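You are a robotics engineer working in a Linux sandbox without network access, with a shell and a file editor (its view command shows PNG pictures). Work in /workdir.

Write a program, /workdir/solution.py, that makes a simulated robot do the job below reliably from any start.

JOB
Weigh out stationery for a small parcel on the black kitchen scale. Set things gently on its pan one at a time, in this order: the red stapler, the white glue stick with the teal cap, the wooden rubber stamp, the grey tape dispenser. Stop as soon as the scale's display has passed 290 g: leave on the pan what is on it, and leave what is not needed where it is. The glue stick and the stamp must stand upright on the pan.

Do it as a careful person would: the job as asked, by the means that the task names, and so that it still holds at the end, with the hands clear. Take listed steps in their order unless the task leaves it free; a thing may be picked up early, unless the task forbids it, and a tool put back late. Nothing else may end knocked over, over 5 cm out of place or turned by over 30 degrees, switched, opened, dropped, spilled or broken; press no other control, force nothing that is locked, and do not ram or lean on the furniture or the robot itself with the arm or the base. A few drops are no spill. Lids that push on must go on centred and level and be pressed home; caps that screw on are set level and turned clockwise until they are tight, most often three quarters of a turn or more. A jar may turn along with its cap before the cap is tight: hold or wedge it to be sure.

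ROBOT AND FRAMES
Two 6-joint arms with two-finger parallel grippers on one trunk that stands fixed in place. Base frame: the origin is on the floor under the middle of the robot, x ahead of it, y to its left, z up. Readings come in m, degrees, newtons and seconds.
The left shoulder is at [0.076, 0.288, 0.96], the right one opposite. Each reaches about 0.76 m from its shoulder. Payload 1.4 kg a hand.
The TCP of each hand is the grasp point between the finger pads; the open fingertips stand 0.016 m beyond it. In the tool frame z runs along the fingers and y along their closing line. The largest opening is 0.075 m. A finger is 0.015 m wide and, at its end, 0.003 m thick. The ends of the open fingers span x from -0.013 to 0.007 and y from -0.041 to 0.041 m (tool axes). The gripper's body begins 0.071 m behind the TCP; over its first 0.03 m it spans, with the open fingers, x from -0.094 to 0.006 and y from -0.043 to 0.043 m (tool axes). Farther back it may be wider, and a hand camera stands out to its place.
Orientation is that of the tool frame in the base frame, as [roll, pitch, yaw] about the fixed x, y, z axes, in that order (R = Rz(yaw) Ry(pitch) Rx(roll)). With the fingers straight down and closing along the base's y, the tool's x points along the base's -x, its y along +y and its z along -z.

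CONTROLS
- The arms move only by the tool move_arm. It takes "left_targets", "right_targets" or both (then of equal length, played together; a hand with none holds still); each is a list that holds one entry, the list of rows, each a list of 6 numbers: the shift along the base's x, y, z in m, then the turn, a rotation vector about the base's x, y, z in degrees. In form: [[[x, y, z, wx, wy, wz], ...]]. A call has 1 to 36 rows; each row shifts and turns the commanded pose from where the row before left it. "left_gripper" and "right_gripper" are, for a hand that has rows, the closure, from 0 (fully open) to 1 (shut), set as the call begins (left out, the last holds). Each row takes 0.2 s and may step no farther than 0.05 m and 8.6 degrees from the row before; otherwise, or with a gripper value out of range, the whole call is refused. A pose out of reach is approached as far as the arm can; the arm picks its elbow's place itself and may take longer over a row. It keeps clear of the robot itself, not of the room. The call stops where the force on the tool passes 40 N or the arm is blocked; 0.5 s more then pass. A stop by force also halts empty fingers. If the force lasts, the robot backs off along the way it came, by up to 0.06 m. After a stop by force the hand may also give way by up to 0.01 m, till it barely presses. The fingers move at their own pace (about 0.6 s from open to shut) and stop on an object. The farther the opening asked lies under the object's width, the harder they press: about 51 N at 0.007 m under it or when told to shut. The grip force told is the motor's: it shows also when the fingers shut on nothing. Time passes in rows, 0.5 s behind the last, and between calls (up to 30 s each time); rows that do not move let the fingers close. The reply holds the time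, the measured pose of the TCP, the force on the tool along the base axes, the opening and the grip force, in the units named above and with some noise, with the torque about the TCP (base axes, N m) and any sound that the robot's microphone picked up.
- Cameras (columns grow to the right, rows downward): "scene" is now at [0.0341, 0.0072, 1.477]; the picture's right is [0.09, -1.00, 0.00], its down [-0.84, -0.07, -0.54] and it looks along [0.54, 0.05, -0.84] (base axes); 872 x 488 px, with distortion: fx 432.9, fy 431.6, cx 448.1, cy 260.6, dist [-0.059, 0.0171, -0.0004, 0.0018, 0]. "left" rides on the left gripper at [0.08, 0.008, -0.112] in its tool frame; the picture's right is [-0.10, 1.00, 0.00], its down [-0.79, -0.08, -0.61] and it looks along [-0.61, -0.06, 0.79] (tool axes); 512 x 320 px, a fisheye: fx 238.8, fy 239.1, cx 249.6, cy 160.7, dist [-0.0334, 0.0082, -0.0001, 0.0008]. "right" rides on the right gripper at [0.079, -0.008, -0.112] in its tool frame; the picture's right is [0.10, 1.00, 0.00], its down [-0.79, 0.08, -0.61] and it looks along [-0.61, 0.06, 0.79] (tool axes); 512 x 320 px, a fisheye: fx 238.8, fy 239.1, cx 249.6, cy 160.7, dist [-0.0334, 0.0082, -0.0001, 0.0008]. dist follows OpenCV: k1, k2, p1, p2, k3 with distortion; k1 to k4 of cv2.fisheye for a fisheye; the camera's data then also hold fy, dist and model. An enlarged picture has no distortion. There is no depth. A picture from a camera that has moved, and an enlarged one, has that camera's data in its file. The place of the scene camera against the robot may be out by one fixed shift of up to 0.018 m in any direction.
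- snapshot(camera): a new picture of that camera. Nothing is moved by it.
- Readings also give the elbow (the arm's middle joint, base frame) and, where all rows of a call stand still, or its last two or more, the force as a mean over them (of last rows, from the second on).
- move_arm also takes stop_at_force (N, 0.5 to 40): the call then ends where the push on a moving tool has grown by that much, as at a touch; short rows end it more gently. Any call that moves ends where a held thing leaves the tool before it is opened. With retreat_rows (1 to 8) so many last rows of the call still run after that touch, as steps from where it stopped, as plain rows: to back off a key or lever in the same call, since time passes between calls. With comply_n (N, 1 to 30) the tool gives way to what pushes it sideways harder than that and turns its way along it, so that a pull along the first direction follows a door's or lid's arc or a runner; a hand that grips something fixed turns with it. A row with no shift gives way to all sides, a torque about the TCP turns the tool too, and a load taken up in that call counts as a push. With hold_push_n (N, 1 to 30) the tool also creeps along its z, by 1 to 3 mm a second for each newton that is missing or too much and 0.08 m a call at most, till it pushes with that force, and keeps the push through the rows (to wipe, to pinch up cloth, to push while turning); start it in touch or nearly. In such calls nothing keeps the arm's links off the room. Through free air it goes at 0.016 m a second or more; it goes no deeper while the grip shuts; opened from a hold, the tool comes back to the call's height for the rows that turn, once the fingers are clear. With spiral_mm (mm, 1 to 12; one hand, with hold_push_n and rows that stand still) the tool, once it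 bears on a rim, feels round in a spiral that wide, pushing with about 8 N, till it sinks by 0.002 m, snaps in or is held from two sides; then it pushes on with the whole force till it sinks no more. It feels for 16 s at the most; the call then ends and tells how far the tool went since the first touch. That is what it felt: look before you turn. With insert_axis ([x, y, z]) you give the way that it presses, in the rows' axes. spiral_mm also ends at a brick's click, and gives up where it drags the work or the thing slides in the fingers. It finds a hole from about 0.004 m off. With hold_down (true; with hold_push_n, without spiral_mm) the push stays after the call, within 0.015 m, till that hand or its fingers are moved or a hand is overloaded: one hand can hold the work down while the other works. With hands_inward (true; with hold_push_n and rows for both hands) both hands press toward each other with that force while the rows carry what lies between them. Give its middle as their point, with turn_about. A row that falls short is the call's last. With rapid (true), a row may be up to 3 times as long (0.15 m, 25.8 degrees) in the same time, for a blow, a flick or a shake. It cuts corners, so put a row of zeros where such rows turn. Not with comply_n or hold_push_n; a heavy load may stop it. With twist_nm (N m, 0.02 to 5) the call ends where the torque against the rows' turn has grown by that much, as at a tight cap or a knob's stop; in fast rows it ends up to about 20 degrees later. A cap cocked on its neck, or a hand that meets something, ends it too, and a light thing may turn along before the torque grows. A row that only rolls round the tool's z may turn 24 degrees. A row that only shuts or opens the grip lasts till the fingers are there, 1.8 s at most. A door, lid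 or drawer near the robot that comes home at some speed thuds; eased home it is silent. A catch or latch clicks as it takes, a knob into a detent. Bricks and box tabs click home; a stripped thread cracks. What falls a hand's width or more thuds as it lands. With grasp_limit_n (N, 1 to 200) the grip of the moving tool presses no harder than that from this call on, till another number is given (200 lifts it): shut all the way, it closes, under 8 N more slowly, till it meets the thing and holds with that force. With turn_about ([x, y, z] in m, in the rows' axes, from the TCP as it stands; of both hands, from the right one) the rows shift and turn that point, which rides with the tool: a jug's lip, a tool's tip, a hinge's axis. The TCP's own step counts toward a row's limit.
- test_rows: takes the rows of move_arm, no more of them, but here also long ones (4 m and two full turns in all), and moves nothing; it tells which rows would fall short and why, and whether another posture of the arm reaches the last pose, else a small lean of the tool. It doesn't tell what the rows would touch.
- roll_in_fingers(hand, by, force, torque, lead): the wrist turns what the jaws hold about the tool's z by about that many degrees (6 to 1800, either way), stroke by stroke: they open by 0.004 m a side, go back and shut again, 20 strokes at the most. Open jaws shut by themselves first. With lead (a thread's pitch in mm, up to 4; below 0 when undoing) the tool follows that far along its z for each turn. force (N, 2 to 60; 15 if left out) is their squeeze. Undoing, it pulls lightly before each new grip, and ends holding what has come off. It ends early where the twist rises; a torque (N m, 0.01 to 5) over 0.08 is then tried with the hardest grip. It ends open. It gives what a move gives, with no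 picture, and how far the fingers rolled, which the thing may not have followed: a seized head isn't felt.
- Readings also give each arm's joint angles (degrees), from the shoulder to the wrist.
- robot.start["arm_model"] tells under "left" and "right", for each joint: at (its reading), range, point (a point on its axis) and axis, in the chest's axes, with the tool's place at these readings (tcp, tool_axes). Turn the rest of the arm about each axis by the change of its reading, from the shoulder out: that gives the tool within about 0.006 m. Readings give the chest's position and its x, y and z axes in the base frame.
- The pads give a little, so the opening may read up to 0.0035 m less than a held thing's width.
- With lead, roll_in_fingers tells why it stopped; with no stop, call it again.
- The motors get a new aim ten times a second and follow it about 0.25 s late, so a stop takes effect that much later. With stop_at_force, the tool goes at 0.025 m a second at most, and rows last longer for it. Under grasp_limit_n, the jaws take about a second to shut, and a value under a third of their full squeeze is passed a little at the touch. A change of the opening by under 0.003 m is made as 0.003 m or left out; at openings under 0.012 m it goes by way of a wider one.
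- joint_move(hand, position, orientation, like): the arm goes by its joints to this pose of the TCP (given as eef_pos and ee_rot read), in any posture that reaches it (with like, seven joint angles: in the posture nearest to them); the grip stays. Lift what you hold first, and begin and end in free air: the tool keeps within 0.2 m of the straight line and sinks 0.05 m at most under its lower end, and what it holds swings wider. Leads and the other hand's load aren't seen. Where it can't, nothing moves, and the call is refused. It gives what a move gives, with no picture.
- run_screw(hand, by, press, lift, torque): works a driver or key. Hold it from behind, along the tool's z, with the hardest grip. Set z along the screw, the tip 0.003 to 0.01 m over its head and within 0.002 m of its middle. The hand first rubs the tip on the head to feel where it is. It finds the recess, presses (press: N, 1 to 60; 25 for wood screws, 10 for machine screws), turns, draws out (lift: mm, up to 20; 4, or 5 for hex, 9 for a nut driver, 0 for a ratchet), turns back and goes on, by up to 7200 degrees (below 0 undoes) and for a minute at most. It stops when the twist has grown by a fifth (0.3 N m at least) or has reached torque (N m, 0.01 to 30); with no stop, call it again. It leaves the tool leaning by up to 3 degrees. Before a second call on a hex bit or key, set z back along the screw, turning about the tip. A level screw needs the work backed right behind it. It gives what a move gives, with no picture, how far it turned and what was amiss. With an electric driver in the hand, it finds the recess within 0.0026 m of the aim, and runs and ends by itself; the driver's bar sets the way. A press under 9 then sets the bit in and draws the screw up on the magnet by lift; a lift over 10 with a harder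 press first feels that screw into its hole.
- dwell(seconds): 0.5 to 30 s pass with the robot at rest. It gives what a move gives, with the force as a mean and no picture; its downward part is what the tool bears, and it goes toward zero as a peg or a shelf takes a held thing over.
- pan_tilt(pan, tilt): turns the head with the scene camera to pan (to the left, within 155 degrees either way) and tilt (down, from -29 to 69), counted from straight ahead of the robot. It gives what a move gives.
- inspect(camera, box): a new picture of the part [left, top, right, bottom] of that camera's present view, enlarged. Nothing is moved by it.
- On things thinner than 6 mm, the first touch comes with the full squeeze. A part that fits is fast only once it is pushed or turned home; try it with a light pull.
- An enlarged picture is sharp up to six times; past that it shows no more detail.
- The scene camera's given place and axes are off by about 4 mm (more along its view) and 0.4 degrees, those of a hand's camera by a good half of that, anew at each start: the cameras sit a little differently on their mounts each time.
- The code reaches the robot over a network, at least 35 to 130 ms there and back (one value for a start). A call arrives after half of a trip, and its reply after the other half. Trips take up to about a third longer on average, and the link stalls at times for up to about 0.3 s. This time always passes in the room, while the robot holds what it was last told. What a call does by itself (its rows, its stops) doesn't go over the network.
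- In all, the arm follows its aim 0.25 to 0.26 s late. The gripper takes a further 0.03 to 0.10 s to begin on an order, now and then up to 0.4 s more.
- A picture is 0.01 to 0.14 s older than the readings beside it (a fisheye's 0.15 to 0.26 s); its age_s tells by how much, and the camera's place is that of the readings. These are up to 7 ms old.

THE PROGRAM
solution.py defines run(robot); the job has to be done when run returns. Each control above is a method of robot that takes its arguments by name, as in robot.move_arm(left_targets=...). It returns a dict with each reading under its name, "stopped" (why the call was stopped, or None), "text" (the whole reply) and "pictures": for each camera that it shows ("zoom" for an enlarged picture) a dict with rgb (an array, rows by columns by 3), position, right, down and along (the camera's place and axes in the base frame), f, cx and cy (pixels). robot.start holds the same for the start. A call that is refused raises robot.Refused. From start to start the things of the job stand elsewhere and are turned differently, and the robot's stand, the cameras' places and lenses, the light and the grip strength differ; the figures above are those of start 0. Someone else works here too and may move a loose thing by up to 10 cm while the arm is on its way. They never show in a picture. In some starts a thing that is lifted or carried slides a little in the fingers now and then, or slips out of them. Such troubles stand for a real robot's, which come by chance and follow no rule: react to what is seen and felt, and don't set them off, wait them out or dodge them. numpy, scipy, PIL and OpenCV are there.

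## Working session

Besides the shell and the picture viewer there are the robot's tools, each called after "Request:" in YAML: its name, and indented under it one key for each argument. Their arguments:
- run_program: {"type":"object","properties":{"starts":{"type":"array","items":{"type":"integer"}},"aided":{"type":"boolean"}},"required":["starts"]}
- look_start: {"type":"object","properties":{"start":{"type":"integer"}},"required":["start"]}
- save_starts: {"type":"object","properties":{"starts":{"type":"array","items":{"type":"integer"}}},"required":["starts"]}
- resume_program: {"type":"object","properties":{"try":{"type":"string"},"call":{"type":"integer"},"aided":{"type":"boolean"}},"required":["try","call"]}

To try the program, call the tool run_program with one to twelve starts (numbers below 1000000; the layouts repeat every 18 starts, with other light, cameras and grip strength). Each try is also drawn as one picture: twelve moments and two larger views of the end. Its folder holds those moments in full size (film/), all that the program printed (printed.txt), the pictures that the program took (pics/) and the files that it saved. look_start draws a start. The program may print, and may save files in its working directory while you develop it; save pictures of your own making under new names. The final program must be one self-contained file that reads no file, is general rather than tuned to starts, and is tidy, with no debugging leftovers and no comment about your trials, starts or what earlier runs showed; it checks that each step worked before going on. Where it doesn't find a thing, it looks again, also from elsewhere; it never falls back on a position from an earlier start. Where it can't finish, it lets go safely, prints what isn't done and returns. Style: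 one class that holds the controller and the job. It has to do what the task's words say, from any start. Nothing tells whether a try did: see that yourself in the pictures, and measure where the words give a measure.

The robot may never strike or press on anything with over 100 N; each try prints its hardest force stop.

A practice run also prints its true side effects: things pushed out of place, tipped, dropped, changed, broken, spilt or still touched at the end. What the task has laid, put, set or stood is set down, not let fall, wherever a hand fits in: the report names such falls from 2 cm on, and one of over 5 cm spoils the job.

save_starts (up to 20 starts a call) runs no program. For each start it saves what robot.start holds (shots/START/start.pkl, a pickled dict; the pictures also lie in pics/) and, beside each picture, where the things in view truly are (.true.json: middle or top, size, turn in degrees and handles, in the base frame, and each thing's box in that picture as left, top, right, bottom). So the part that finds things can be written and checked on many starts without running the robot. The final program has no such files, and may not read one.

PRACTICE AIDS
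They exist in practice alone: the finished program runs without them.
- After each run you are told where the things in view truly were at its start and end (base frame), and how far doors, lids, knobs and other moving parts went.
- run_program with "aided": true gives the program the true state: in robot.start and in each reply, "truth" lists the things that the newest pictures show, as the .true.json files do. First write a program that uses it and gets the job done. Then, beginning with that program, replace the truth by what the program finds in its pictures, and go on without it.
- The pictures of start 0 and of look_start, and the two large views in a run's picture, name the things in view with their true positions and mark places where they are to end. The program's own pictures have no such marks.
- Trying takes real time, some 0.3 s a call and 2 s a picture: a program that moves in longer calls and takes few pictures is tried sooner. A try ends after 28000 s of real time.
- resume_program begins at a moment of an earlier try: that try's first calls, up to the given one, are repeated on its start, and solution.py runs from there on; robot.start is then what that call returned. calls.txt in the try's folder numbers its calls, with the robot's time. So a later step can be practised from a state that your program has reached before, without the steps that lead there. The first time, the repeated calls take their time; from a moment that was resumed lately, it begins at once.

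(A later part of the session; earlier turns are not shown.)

Request:
run_program:
  starts: [300006,310015,320024,330033,340042,350051,360060,370069,380078]

```text
start 300006: the program ran to its end; ended at 188 s after 176 calls; force stops 0; side effects: none; picture: runs/023_start300006/film.png
truly, at the start (base frame, m): stapler middle [0.566, -0.288, 0.756], turned 133.0 degrees; kitchen scale pan top [0.615, -0.05, 0.758], turned -90.0 degrees; glue stick middle [0.38, 0.021, 0.788], turned -139.0 degrees; rubber stamp middle [0.517, 0.152, 0.779], turned 133.0 degrees; tape dispenser middle [0.602, -0.423, 0.776], turned -161.0 degrees; brown paper bag middle [0.43, -0.725, 0.885]; kitchen scale tare button middle [0.511, -0.105, 0.759], slid to -0.0 (shut 0.0, open 0.002); kitchen scale middle [0.597, -0.05, 0.749], turned -90.0 degrees; stapler arm middle [0.565, -0.287, 0.781], turned to -0.0 degrees (shut 0.0, open 9.0)
truly, at the end (base frame, m): stapler middle [0.617, -0.101, 0.774], turned -180.0 degrees; kitchen scale pan top [0.615, -0.05, 0.758], turned -90.0 degrees; glue stick middle [0.636, -0.03, 0.806], turned -79.0 degrees; rubber stamp middle [0.586, -0.001, 0.797], turned 171.0 degrees; tape dispenser middle [0.602, -0.423, 0.776], turned -161.0 degrees; brown paper bag middle [0.43, -0.725, 0.885]
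truly, parts that move: kitchen scale tare button slides from 0 (shut) to 2 (open) mm: -0 at the start, -0 to -0 on the way, -0 at the end; stapler arm turns from 0 (shut) to 9 (open) degrees: -0 at the start, -0 to 0.1 on the way, -0 at the end; button of the front black pen slides from 0 (shut) to 6 (open) mm: -0 at the start, -0 to -0 on the way, -0 at the end; button of the side black pen slides from 0 (shut) to 6 (open) mm: -0 at the start, -0 to -0 on the way, -0 at the end
The display reads 0 g.
The display reads 230 g.
The display reads 270 g.
The display reads 315 g.

start 310015: the program ran to its end; ended at 201 s after 186 calls; force stops 0; side effects: none; picture: runs/023_start310015/film.png
truly, at the start (base frame, m): stapler middle [0.494, -0.314, 0.756], turned 156.0 degrees; kitchen scale pan top [0.578, -0.142, 0.758], turned -90.0 degrees; glue stick middle [0.414, -0.073, 0.788], turned 101.0 degrees; rubber stamp middle [0.376, 0.014, 0.779], turned -141.0 degrees; tape dispenser middle [0.427, -0.428, 0.776], turned 166.0 degrees; brown paper bag middle [0.43, -0.725, 0.885]; kitchen scale tare button middle [0.474, -0.197, 0.759], slid to -0.0 (shut 0.0, open 0.002); kitchen scale middle [0.56, -0.142, 0.749], turned -90.0 degrees; stapler arm middle [0.493, -0.313, 0.781], turned to -0.0 degrees (shut 0.0, open 9.0)
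truly, at the end (base frame, m): stapler middle [0.581, -0.181, 0.774], turned -180.0 degrees; kitchen scale pan top [0.578, -0.142, 0.758], turned -90.0 degrees; glue stick middle [0.621, -0.111, 0.806], turned 108.0 degrees; rubber stamp middle [0.551, -0.102, 0.797], turned -160.0 degrees; tape dispenser middle [0.427, -0.428, 0.776], turned 166.0 degrees; kitchen scale tare button middle [0.474, -0.197, 0.759], slid to -0.0 (shut 0.0, open 0.002); brown paper bag middle [0.43, -0.725, 0.885]
truly, parts that move: kitchen scale tare button slides from 0 (shut) to 2 (open) mm: -0 at the start, -0 to -0 on the way, -0 at the end; stapler arm turns from 0 (shut) to 9 (open) degrees: -0 at the start, -0 to 0.1 on the way, -0 at the end; button of the front black pen slides from 0 (shut) to 6 (open) mm: -0 at the start, -0 to -0 on the way, -0 at the end; button of the side black pen slides from 0 (shut) to 6 (open) mm: -0 at the start, -0 to -0 on the way, -0 at the end
The display reads 0 g.
The display reads 230 g.
The display reads 270 g.
The display reads 315 g.

start 320024: the program ran to its end; ended at 185 s after 172 calls; force stops 0; side effects: none; picture: runs/023_start320024/film.png
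truly, at the start (base frame, m): stapler middle [0.474, -0.243, 0.756], turned -96.0 degrees; kitchen scale pan top [0.536, -0.05, 0.758], turned -90.0 degrees; glue stick middle [0.338, 0.12, 0.788], turned -159.0 degrees; rubber stamp middle [0.378, 0.198, 0.779], turned 26.0 degrees; tape dispenser middle [0.442, -0.401, 0.776], turned -31.0 degrees; kitchen scale tare button middle [0.432, -0.105, 0.759], slid to -0.0 (shut 0.0, open 0.002); stapler arm middle [0.474, -0.244, 0.781], turned to -0.0 degrees (shut 0.0, open 9.0); kitchen scale middle [0.518, -0.05, 0.749], turned -90.0 degrees; green highlighter cap middle [0.711, -0.345, 0.847], turned -163.0 degrees; teal marker cap middle [0.747, -0.328, 0.857], turned -164.0 degrees; black pen middle [0.719, -0.354, 0.803], turned 170.0 degrees
truly, at the end (base frame, m): stapler middle [0.539, -0.09, 0.774], turned -180.0 degrees; kitchen scale pan top [0.536, -0.05, 0.758], turned -90.0 degrees; glue stick middle [0.574, -0.018, 0.806], turned -125.0 degrees; rubber stamp middle [0.508, -0.014, 0.797], turned 39.0 degrees; tape dispenser middle [0.442, -0.401, 0.776], turned -31.0 degrees; brown paper bag middle [0.33, -0.725, 0.885]; kitchen scale tare button middle [0.432, -0.105, 0.759], slid to -0.0 (shut 0.0, open 0.002)
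truly, parts that move: kitchen scale tare button slides from 0 (shut) to 2 (open) mm: -0 at the start, -0 to -0 on the way, -0 at the end; stapler arm turns from 0 (shut) to 9 (open) degrees: -0 at the start, -0 to 0.2 on the way, -0 at the end; button of the front black pen slides from 0 (shut) to 6 (open) mm: -0 at the start, -0 to -0 on the way, -0 at the end; button of the side black pen slides from 0 (shut) to 6 (open) mm: -0 at the start, -0 to -0 on the way, -0 at the end
The display reads 0 g.
The display reads 230 g.
The display reads 270 g.
The display reads 315 g.

start 330033: the program ran to its end; ended at 204 s after 191 calls; force stops 0; side effects: none; picture: runs/023_start330033/film.png
truly, at the start (base frame, m): stapler middle [0.55, -0.232, 0.756], turned -136.0 degrees; kitchen scale pan top [0.528, -0.064, 0.758], turned -90.0 degrees; glue stick middle [0.421, 0.152, 0.788], turned 113.0 degrees; rubber stamp middle [0.371, 0.286, 0.779], turned -117.0 degrees; tape dispenser middle [0.474, -0.378, 0.776], turned -170.0 degrees; brown paper bag middle [0.38, -0.675, 0.885]; kitchen scale tare button middle [0.424, -0.119, 0.759], slid to -0.0 (shut 0.0, open 0.002); kitchen scale middle [0.51, -0.064, 0.749], turned -90.0 degrees; stapler arm middle [0.549, -0.233, 0.781], turned to -0.0 degrees (shut 0.0, open 9.0)
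truly, at the end (base frame, m): stapler middle [0.531, -0.103, 0.774], turned -180.0 degrees; kitchen scale pan top [0.528, -0.064, 0.758], turned -90.0 degrees; glue stick middle [0.569, -0.036, 0.806], turned 113.0 degrees; rubber stamp middle [0.51, -0.025, 0.797], turned -90.0 degrees; tape dispenser middle [0.474, -0.378, 0.776], turned -170.0 degrees; brown paper bag middle [0.38, -0.675, 0.885]; kitchen scale tare button middle [0.424, -0.119, 0.759], slid to -0.0 (shut 0.0, open 0.002)
truly, parts that move: kitchen scale tare button slides from 0 (shut) to 2 (open) mm: -0 at the start, -0 to -0 on the way, -0 at the end; stapler arm turns from 0 (shut) to 9 (open) degrees: -0 at the start, -0 to 0.6 on the way, -0 at the end; button of the rear black pen slides from 0 (shut) to 6 (open) mm: -0 at the start, -0 to -0 on the way, -0 at the end; button of the front black pen slides from 0 (shut) to 6 (open) mm: -0 at the start, -0 to -0 on the way, -0 at the end
The display reads 0 g.
The display reads 230 g.
The display reads 270 g.
The display reads 315 g.

start 340042: the program ran to its end; ended at 160 s after 137 calls; force stops 0; side effects: stapler tipped; stapler was let fall 3 cm into its place; picture: runs/023_start340042/film.png
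truly, at the start (base frame, m): stapler middle [0.437, -0.328, 0.756], turned 160.0 degrees; kitchen scale pan top [0.528, -0.187, 0.758], turned -90.0 degrees; glue stick middle [0.333, -0.01, 0.788], turned -121.0 degrees; rubber stamp middle [0.344, 0.075, 0.779], turned 42.0 degrees; tape dispenser middle [0.484, -0.466, 0.776], turned -165.0 degrees; kitchen scale tare button middle [0.424, -0.242, 0.759], slid to -0.0 (shut 0.0, open 0.002); stapler arm middle [0.436, -0.328, 0.781], turned to -0.0 degrees (shut 0.0, open 9.0); kitchen scale middle [0.51, -0.187, 0.749], turned -90.0 degrees
truly, at the end (base frame, m): stapler middle [0.484, -0.289, 0.764], turned -173.0 degrees; kitchen scale pan top [0.528, -0.187, 0.758], turned -90.0 degrees; glue stick middle [0.333, -0.01, 0.788], turned -121.0 degrees; rubber stamp middle [0.344, 0.075, 0.779], turned 42.0 degrees; tape dispenser middle [0.484, -0.466, 0.776], turned -165.0 degrees; kitchen scale tare button middle [0.424, -0.242, 0.759], slid to -0.0 (shut 0.0, open 0.002); stapler arm middle [0.48, -0.268, 0.777], turned to -0.0 degrees (shut 0.0, open 9.0); brown paper bag middle [0.38, -0.775, 0.885]; kitchen scale middle [0.51, -0.187, 0.749], turned -90.0 degrees
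truly, parts that move: kitchen scale tare button slides from 0 (shut) to 2 (open) mm: -0 at the start, -0 to -0 on the way, -0 at the end; stapler arm turns from 0 (shut) to 9 (open) degrees: -0 at the start, -0 to -0 on the way, -0 at the end; button of the front black pen slides from 0 (shut) to 6 (open) mm: -0 at the start, -0 to -0 on the way, -0 at the end; button of the side black pen slides from 0 (shut) to 6 (open) mm: -0 at the start, -0 to -0 on the way, -0 at the end
The display reads 0 g.
Starting over: the stapler is not in the fingers.
Starting over: there is no way to move the stapler.
Starting over: there is no way to move the stapler.
Starting over: there is no way to move the stapler.
Starting over: the stapler is not in the fingers.
Not done: the display was not seen to pass 290 g; there is no way to move the stapler.
The stapler is not known to be in its place on the pan.

start 350051: the program ran to its end; ended at 186 s after 175 calls; force stops 0; side effects: none; picture: runs/023_start350051/film.png
truly, at the start (base frame, m): stapler middle [0.507, -0.261, 0.756], turned -110.0 degrees; kitchen scale pan top [0.601, -0.05, 0.758], turned -90.0 degrees; glue stick middle [0.371, 0.041, 0.788], turned -1.0 degrees; rubber stamp middle [0.36, 0.174, 0.779], turned -133.0 degrees; tape dispenser middle [0.503, -0.465, 0.776], turned 174.0 degrees; brown paper bag middle [0.38, -0.725, 0.885]; kitchen scale tare button middle [0.497, -0.105, 0.759], slid to -0.0 (shut 0.0, open 0.002); kitchen scale middle [0.583, -0.05, 0.749], turned -90.0 degrees; stapler arm middle [0.506, -0.262, 0.781], turned to -0.0 degrees (shut 0.0, open 9.0)
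truly, at the end (base frame, m): stapler middle [0.605, -0.089, 0.774], turned -180.0 degrees; kitchen scale pan top [0.601, -0.05, 0.758], turned -90.0 degrees; glue stick middle [0.627, -0.023, 0.806], turned -1.0 degrees; rubber stamp middle [0.569, -0.01, 0.797], turned -90.0 degrees; tape dispenser middle [0.503, -0.465, 0.776], turned 174.0 degrees; brown paper bag middle [0.38, -0.725, 0.885]
truly, parts that move: kitchen scale tare button slides from 0 (shut) to 2 (open) mm: -0 at the start, -0 to -0 on the way, -0 at the end; stapler arm turns from 0 (shut) to 9 (open) degrees: -0 at the start, -0 to 0.9 on the way, -0 at the end; button of the front black pen slides from 0 (shut) to 6 (open) mm: -0 at the start, -0 to -0 on the way, -0 at the end; button of the side black pen slides from 0 (shut) to 6 (open) mm: -0 at the start, -0 to -0 on the way, -0 at the end; button of the rear black pen slides from 0 (shut) to 6 (open) mm: -0 at the start, -0 to -0 on the way, -0 at the end
The display reads 0 g.
The display reads 230 g.
The display reads 270 g.
The display reads 315 g.

start 360060: the program ran to its end; ended at 194 s after 176 calls; force stops 0; side effects: none; picture: runs/023_start360060/film.png
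truly, at the start (base frame, m): stapler middle [0.459, -0.253, 0.756], turned 82.0 degrees; kitchen scale pan top [0.584, -0.05, 0.758], turned -90.0 degrees; glue stick middle [0.432, 0.136, 0.788], turned 135.0 degrees; rubber stamp middle [0.359, 0.168, 0.779], turned -16.0 degrees; tape dispenser middle [0.544, -0.42, 0.776], turned -173.0 degrees; brown paper bag middle [0.38, -0.725, 0.885]; kitchen scale tare button middle [0.48, -0.105, 0.759], slid to -0.0 (shut 0.0, open 0.002); kitchen scale middle [0.566, -0.05, 0.749], turned -90.0 degrees; stapler arm middle [0.459, -0.252, 0.781], turned to -0.0 degrees (shut 0.0, open 9.0)
truly, at the end (base frame, m): stapler middle [0.581, -0.089, 0.774], turned 0.0 degrees; kitchen scale pan top [0.584, -0.05, 0.758], turned -90.0 degrees; glue stick middle [0.611, -0.021, 0.806], turned 130.0 degrees; rubber stamp middle [0.553, -0.01, 0.797], turned 40.0 degrees; tape dispenser middle [0.544, -0.42, 0.776], turned -173.0 degrees; brown paper bag middle [0.38, -0.725, 0.885]
truly, parts that move: kitchen scale tare button slides from 0 (shut) to 2 (open) mm: -0 at the start, -0 to -0 on the way, -0 at the end; stapler arm turns from 0 (shut) to 9 (open) degrees: -0 at the start, -0 to 0.3 on the way, -0 at the end; button of the front black pen slides from 0 (shut) to 6 (open) mm: -0 at the start, -0 to -0 on the way, -0 at the end; button of the side black pen slides from 0 (shut) to 6 (open) mm: -0 at the start, -0 to -0 on the way, -0 at the end; button of the rear black pen slides from 0 (shut) to 6 (open) mm: -0 at the start, -0 to -0 on the way, -0 at the end
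The display reads 0 g.
The display reads 230 g.
The display reads 270 g.
The display reads 315 g.

start 370069: the program ran to its end; ended at 204 s after 169 calls; force stops 0; side effects: none; picture: runs/023_start370069/film.png
truly, at the start (base frame, m): stapler middle [0.38, -0.329, 0.756], turned 0.0 degrees; kitchen scale pan top [0.478, -0.159, 0.758], turned -90.0 degrees; glue stick middle [0.311, -0.058, 0.788], turned -161.0 degrees; rubber stamp middle [0.382, 0.172, 0.779], turned 112.0 degrees; tape dispenser middle [0.433, -0.463, 0.776], turned 41.0 degrees; stapler arm middle [0.381, -0.329, 0.781], turned to -0.0 degrees (shut 0.0, open 9.0); kitchen scale tare button middle [0.374, -0.214, 0.759], slid to -0.0 (shut 0.0, open 0.002); kitchen scale middle [0.46, -0.159, 0.749], turned -90.0 degrees; green highlighter cap middle [0.711, -0.395, 0.847], turned -163.0 degrees; black pen middle [0.719, -0.404, 0.803], turned 170.0 degrees; teal marker cap middle [0.747, -0.378, 0.857], turned -164.0 degrees; black pen middle [0.727, -0.416, 0.8], turned 151.0 degrees; blue pen middle [0.737, -0.423, 0.801], turned 152.0 degrees; speckled pen cup middle [0.736, -0.409, 0.79], turned -90.0 degrees; black pen middle [0.747, -0.414, 0.8], turned 144.0 degrees; brown paper bag middle [0.33, -0.775, 0.885]
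truly, at the end (base frame, m): stapler middle [0.474, -0.199, 0.774], turned 0.0 degrees; kitchen scale pan top [0.478, -0.159, 0.758], turned -90.0 degrees; glue stick middle [0.518, -0.13, 0.806], turned -163.0 degrees; rubber stamp middle [0.45, -0.122, 0.797], turned 170.0 degrees; tape dispenser middle [0.433, -0.463, 0.776], turned 41.0 degrees; kitchen scale tare button middle [0.374, -0.214, 0.759], slid to -0.0 (shut 0.0, open 0.002); stapler arm middle [0.476, -0.199, 0.799], turned to -0.0 degrees (shut 0.0, open 9.0); brown paper bag middle [0.33, -0.775, 0.885]; kitchen scale middle [0.46, -0.159, 0.749], turned -90.0 degrees
truly, parts that move: stapler arm turns from 0 (shut) to 9 (open) degrees: -0 at the start, -0 to 0.1 on the way, -0 at the end; kitchen scale tare button slides from 0 (shut) to 2 (open) mm: -0 at the start, -0 to -0 on the way, -0 at the end; button of the front black pen slides from 0 (shut) to 6 (open) mm: -0 at the start, -0 to -0 on the way, -0 at the end; button of the side black pen slides from 0 (shut) to 6 (open) mm: -0 at the start, -0 to -0 on the way, -0 at the end; button of the rear black pen slides from 0 (shut) to 6 (open) mm: -0 at the start, -0 to -0 on the way, -0 at the end
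The display reads 0 g.
The display reads 230 g.
The display reads 270 g.
The display reads 315 g.

start 380078: the program ran to its end; ended at 194 s after 161 calls; force stops 0; side effects: none; picture: runs/023_start380078/film.png
truly, at the start (base frame, m): stapler middle [0.469, -0.209, 0.756], turned -24.0 degrees; kitchen scale pan top [0.432, -0.05, 0.758], turned -90.0 degrees; glue stick middle [0.285, 0.08, 0.788], turned 72.0 degrees; rubber stamp middle [0.27, 0.294, 0.779], turned -7.0 degrees; tape dispenser middle [0.431, -0.423, 0.776], turned -79.0 degrees; kitchen scale tare button middle [0.328, -0.105, 0.759], slid to -0.0 (shut 0.0, open 0.002); stapler arm middle [0.47, -0.21, 0.781], turned to -0.0 degrees (shut 0.0, open 9.0); kitchen scale middle [0.414, -0.05, 0.749], turned -90.0 degrees; green highlighter cap middle [0.711, -0.345, 0.847], turned -163.0 degrees; teal marker cap middle [0.747, -0.328, 0.857], turned -164.0 degrees; black pen middle [0.719, -0.354, 0.803], turned 170.0 degrees
truly, at the end (base frame, m): stapler middle [0.429, -0.091, 0.774], turned 0.0 degrees; kitchen scale pan top [0.432, -0.05, 0.758], turned -90.0 degrees; glue stick middle [0.472, -0.019, 0.806], turned 83.0 degrees; rubber stamp middle [0.404, -0.012, 0.797], turned 10.0 degrees; tape dispenser middle [0.431, -0.423, 0.776], turned -79.0 degrees; brown paper bag middle [0.33, -0.725, 0.885]; kitchen scale tare button middle [0.328, -0.105, 0.759], slid to -0.0 (shut 0.0, open 0.002); stapler arm middle [0.43, -0.091, 0.799], turned to -0.0 degrees (shut 0.0, open 9.0)
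truly, parts that move: kitchen scale tare button slides from 0 (shut) to 2 (open) mm: -0 at the start, -0 to -0 on the way, -0 at the end; stapler arm turns from 0 (shut) to 9 (open) degrees: -0 at the start, -0 to -0 on the way, -0 at the end; button of the front black pen slides from 0 (shut) to 6 (open) mm: -0 at the start, -0 to -0 on the way, -0 at the end; button of the side black pen slides from 0 (shut) to 6 (open) mm: -0 at the start, -0 to -0 on the way, -0 at the end
The display reads 0 g.
The display reads 230 g.
The display reads 270 g.
The display reads 315 g.
```

View /workdir/runs/023_start340042/film.png

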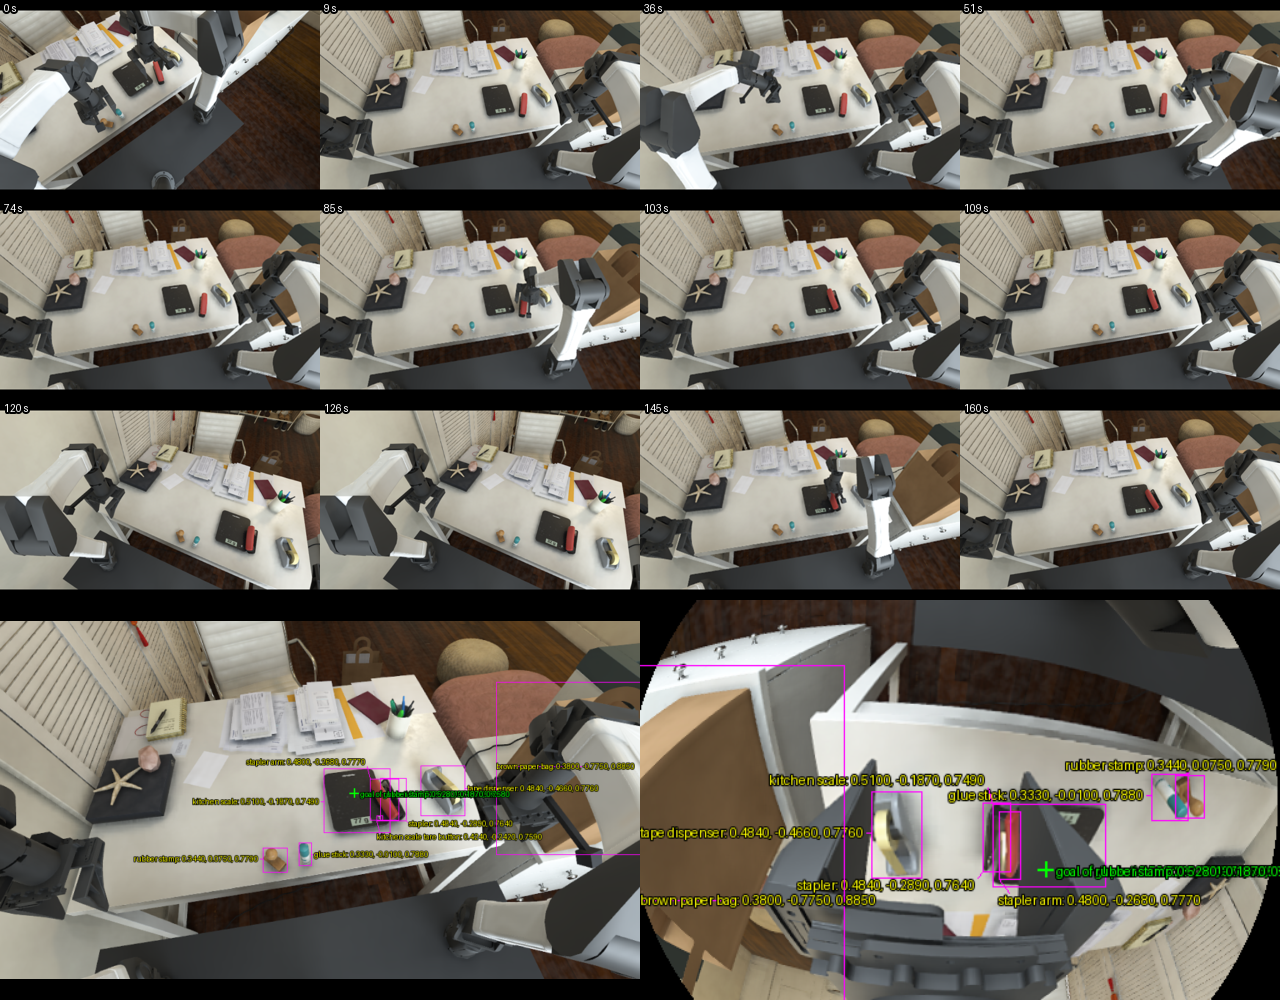

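```bash
cd /workdir && awk '$2>75' runs/023_start340042/calls.txt | tr '\n' ';' | cut -c1-2500; ls runs/023_start340042/pics | tail -90 | grep png | tr '\n' ' '
```

```text
43 77.3 s move_arm;44 77.4 s inspect;45 77.7 s inspect;46 79.1 s move_arm;47 79.2 s inspect;48 81.1 s move_arm;49 82.1 s move_arm;50 83.1 s move_arm;51 83.3 s inspect;52 84.7 s move_arm;53 85.8 s move_arm;54 85.8 s inspect;55 88.1 s move_arm;56 89.3 s move_arm;57 90.3 s move_arm;58 91.3 s move_arm;59 91.5 s inspect;60 91.7 s inspect;61 92.0 s inspect;62 95.1 s move_arm;63 96.7 s move_arm;64 98.3 s move_arm;65 102.8 s move_arm;66 102.8 s inspect;67 103.0 s inspect;68 103.6 s inspect;69 104.2 s inspect;70 104.9 s inspect;71 106.6 s pan_tilt;72 106.7 s snapshot;73 106.9 s inspect;74 107.0 s inspect;75 109.0 s pan_tilt;76 109.2 s snapshot;77 109.3 s inspect;78 109.5 s inspect;79 109.7 s inspect;80 110.3 s inspect;81 111.1 s inspect;82 113.2 s pan_tilt;83 113.4 s snapshot;84 113.5 s inspect;85 113.7 s inspect;86 115.7 s pan_tilt;87 115.8 s snapshot;88 115.9 s inspect;89 116.1 s inspect;90 116.3 s inspect;91 117.0 s inspect;92 117.6 s inspect;93 119.7 s pan_tilt;94 119.8 s snapshot;95 120.0 s inspect;96 120.2 s inspect;97 122.3 s pan_tilt;98 122.4 s snapshot;99 122.5 s inspect;100 122.7 s inspect;101 123.0 s inspect;102 123.6 s inspect;103 124.2 s inspect;104 126.4 s pan_tilt;105 126.5 s snapshot;106 126.6 s inspect;107 126.8 s inspect;108 128.9 s pan_tilt;109 129.0 s snapshot;110 129.1 s inspect;111 129.3 s test_rows;112 133.6 s move_arm;113 133.7 s inspect;114 135.0 s move_arm;115 135.1 s inspect;116 136.8 s move_arm;117 137.8 s move_arm;118 138.8 s move_arm;119 139.8 s move_arm;120 139.9 s inspect;121 141.4 s move_arm;122 142.4 s move_arm;123 142.5 s inspect;124 144.8 s move_arm;125 146.0 s move_arm;126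 147.0 s move_arm;127 148.0 s move_arm;128 148.1 s inspect;129 148.4 s inspect;130 148.7 s inspect;131 151.0 s move_arm;132 152.6 s move_arm;133 154.2 s move_arm;134 158.7 s move_arm;135 159.0 s inspect;136 159.2 s inspect;137 159.8 s inspect;
082_zoom.png 083_zoom.png 084_zoom.png 086_scene.png 087_zoom.png 088_zoom.png 090_scene.png 091_zoom.png 092_zoom.png 093_zoom.png 094_zoom.png 095_zoom.png 097_scene.png 098_zoom.png 099_zoom.png 101_scene.png 102_zoom.png 103_zoom.png 104_zoom.png 105_zoom.png 106_zoom.png 108_scene.png 109_zoom.png 110_zoom.png 112_scene.png 113_zoom.png 114_zoom.png 115_zoom.png 116_zoom.png 117_zoom.png 119_scene.png 120_zoom.png 121_zoom.png 123_scene.png 124_zoom.png 127_zoom.png 129_zoom.png 135_zoom.png 138_zoom.png 144_zoom.png 145_zoom.png 146_zoom.png 152_zoom.png 153_zoom.png 154_zoom.png 
```

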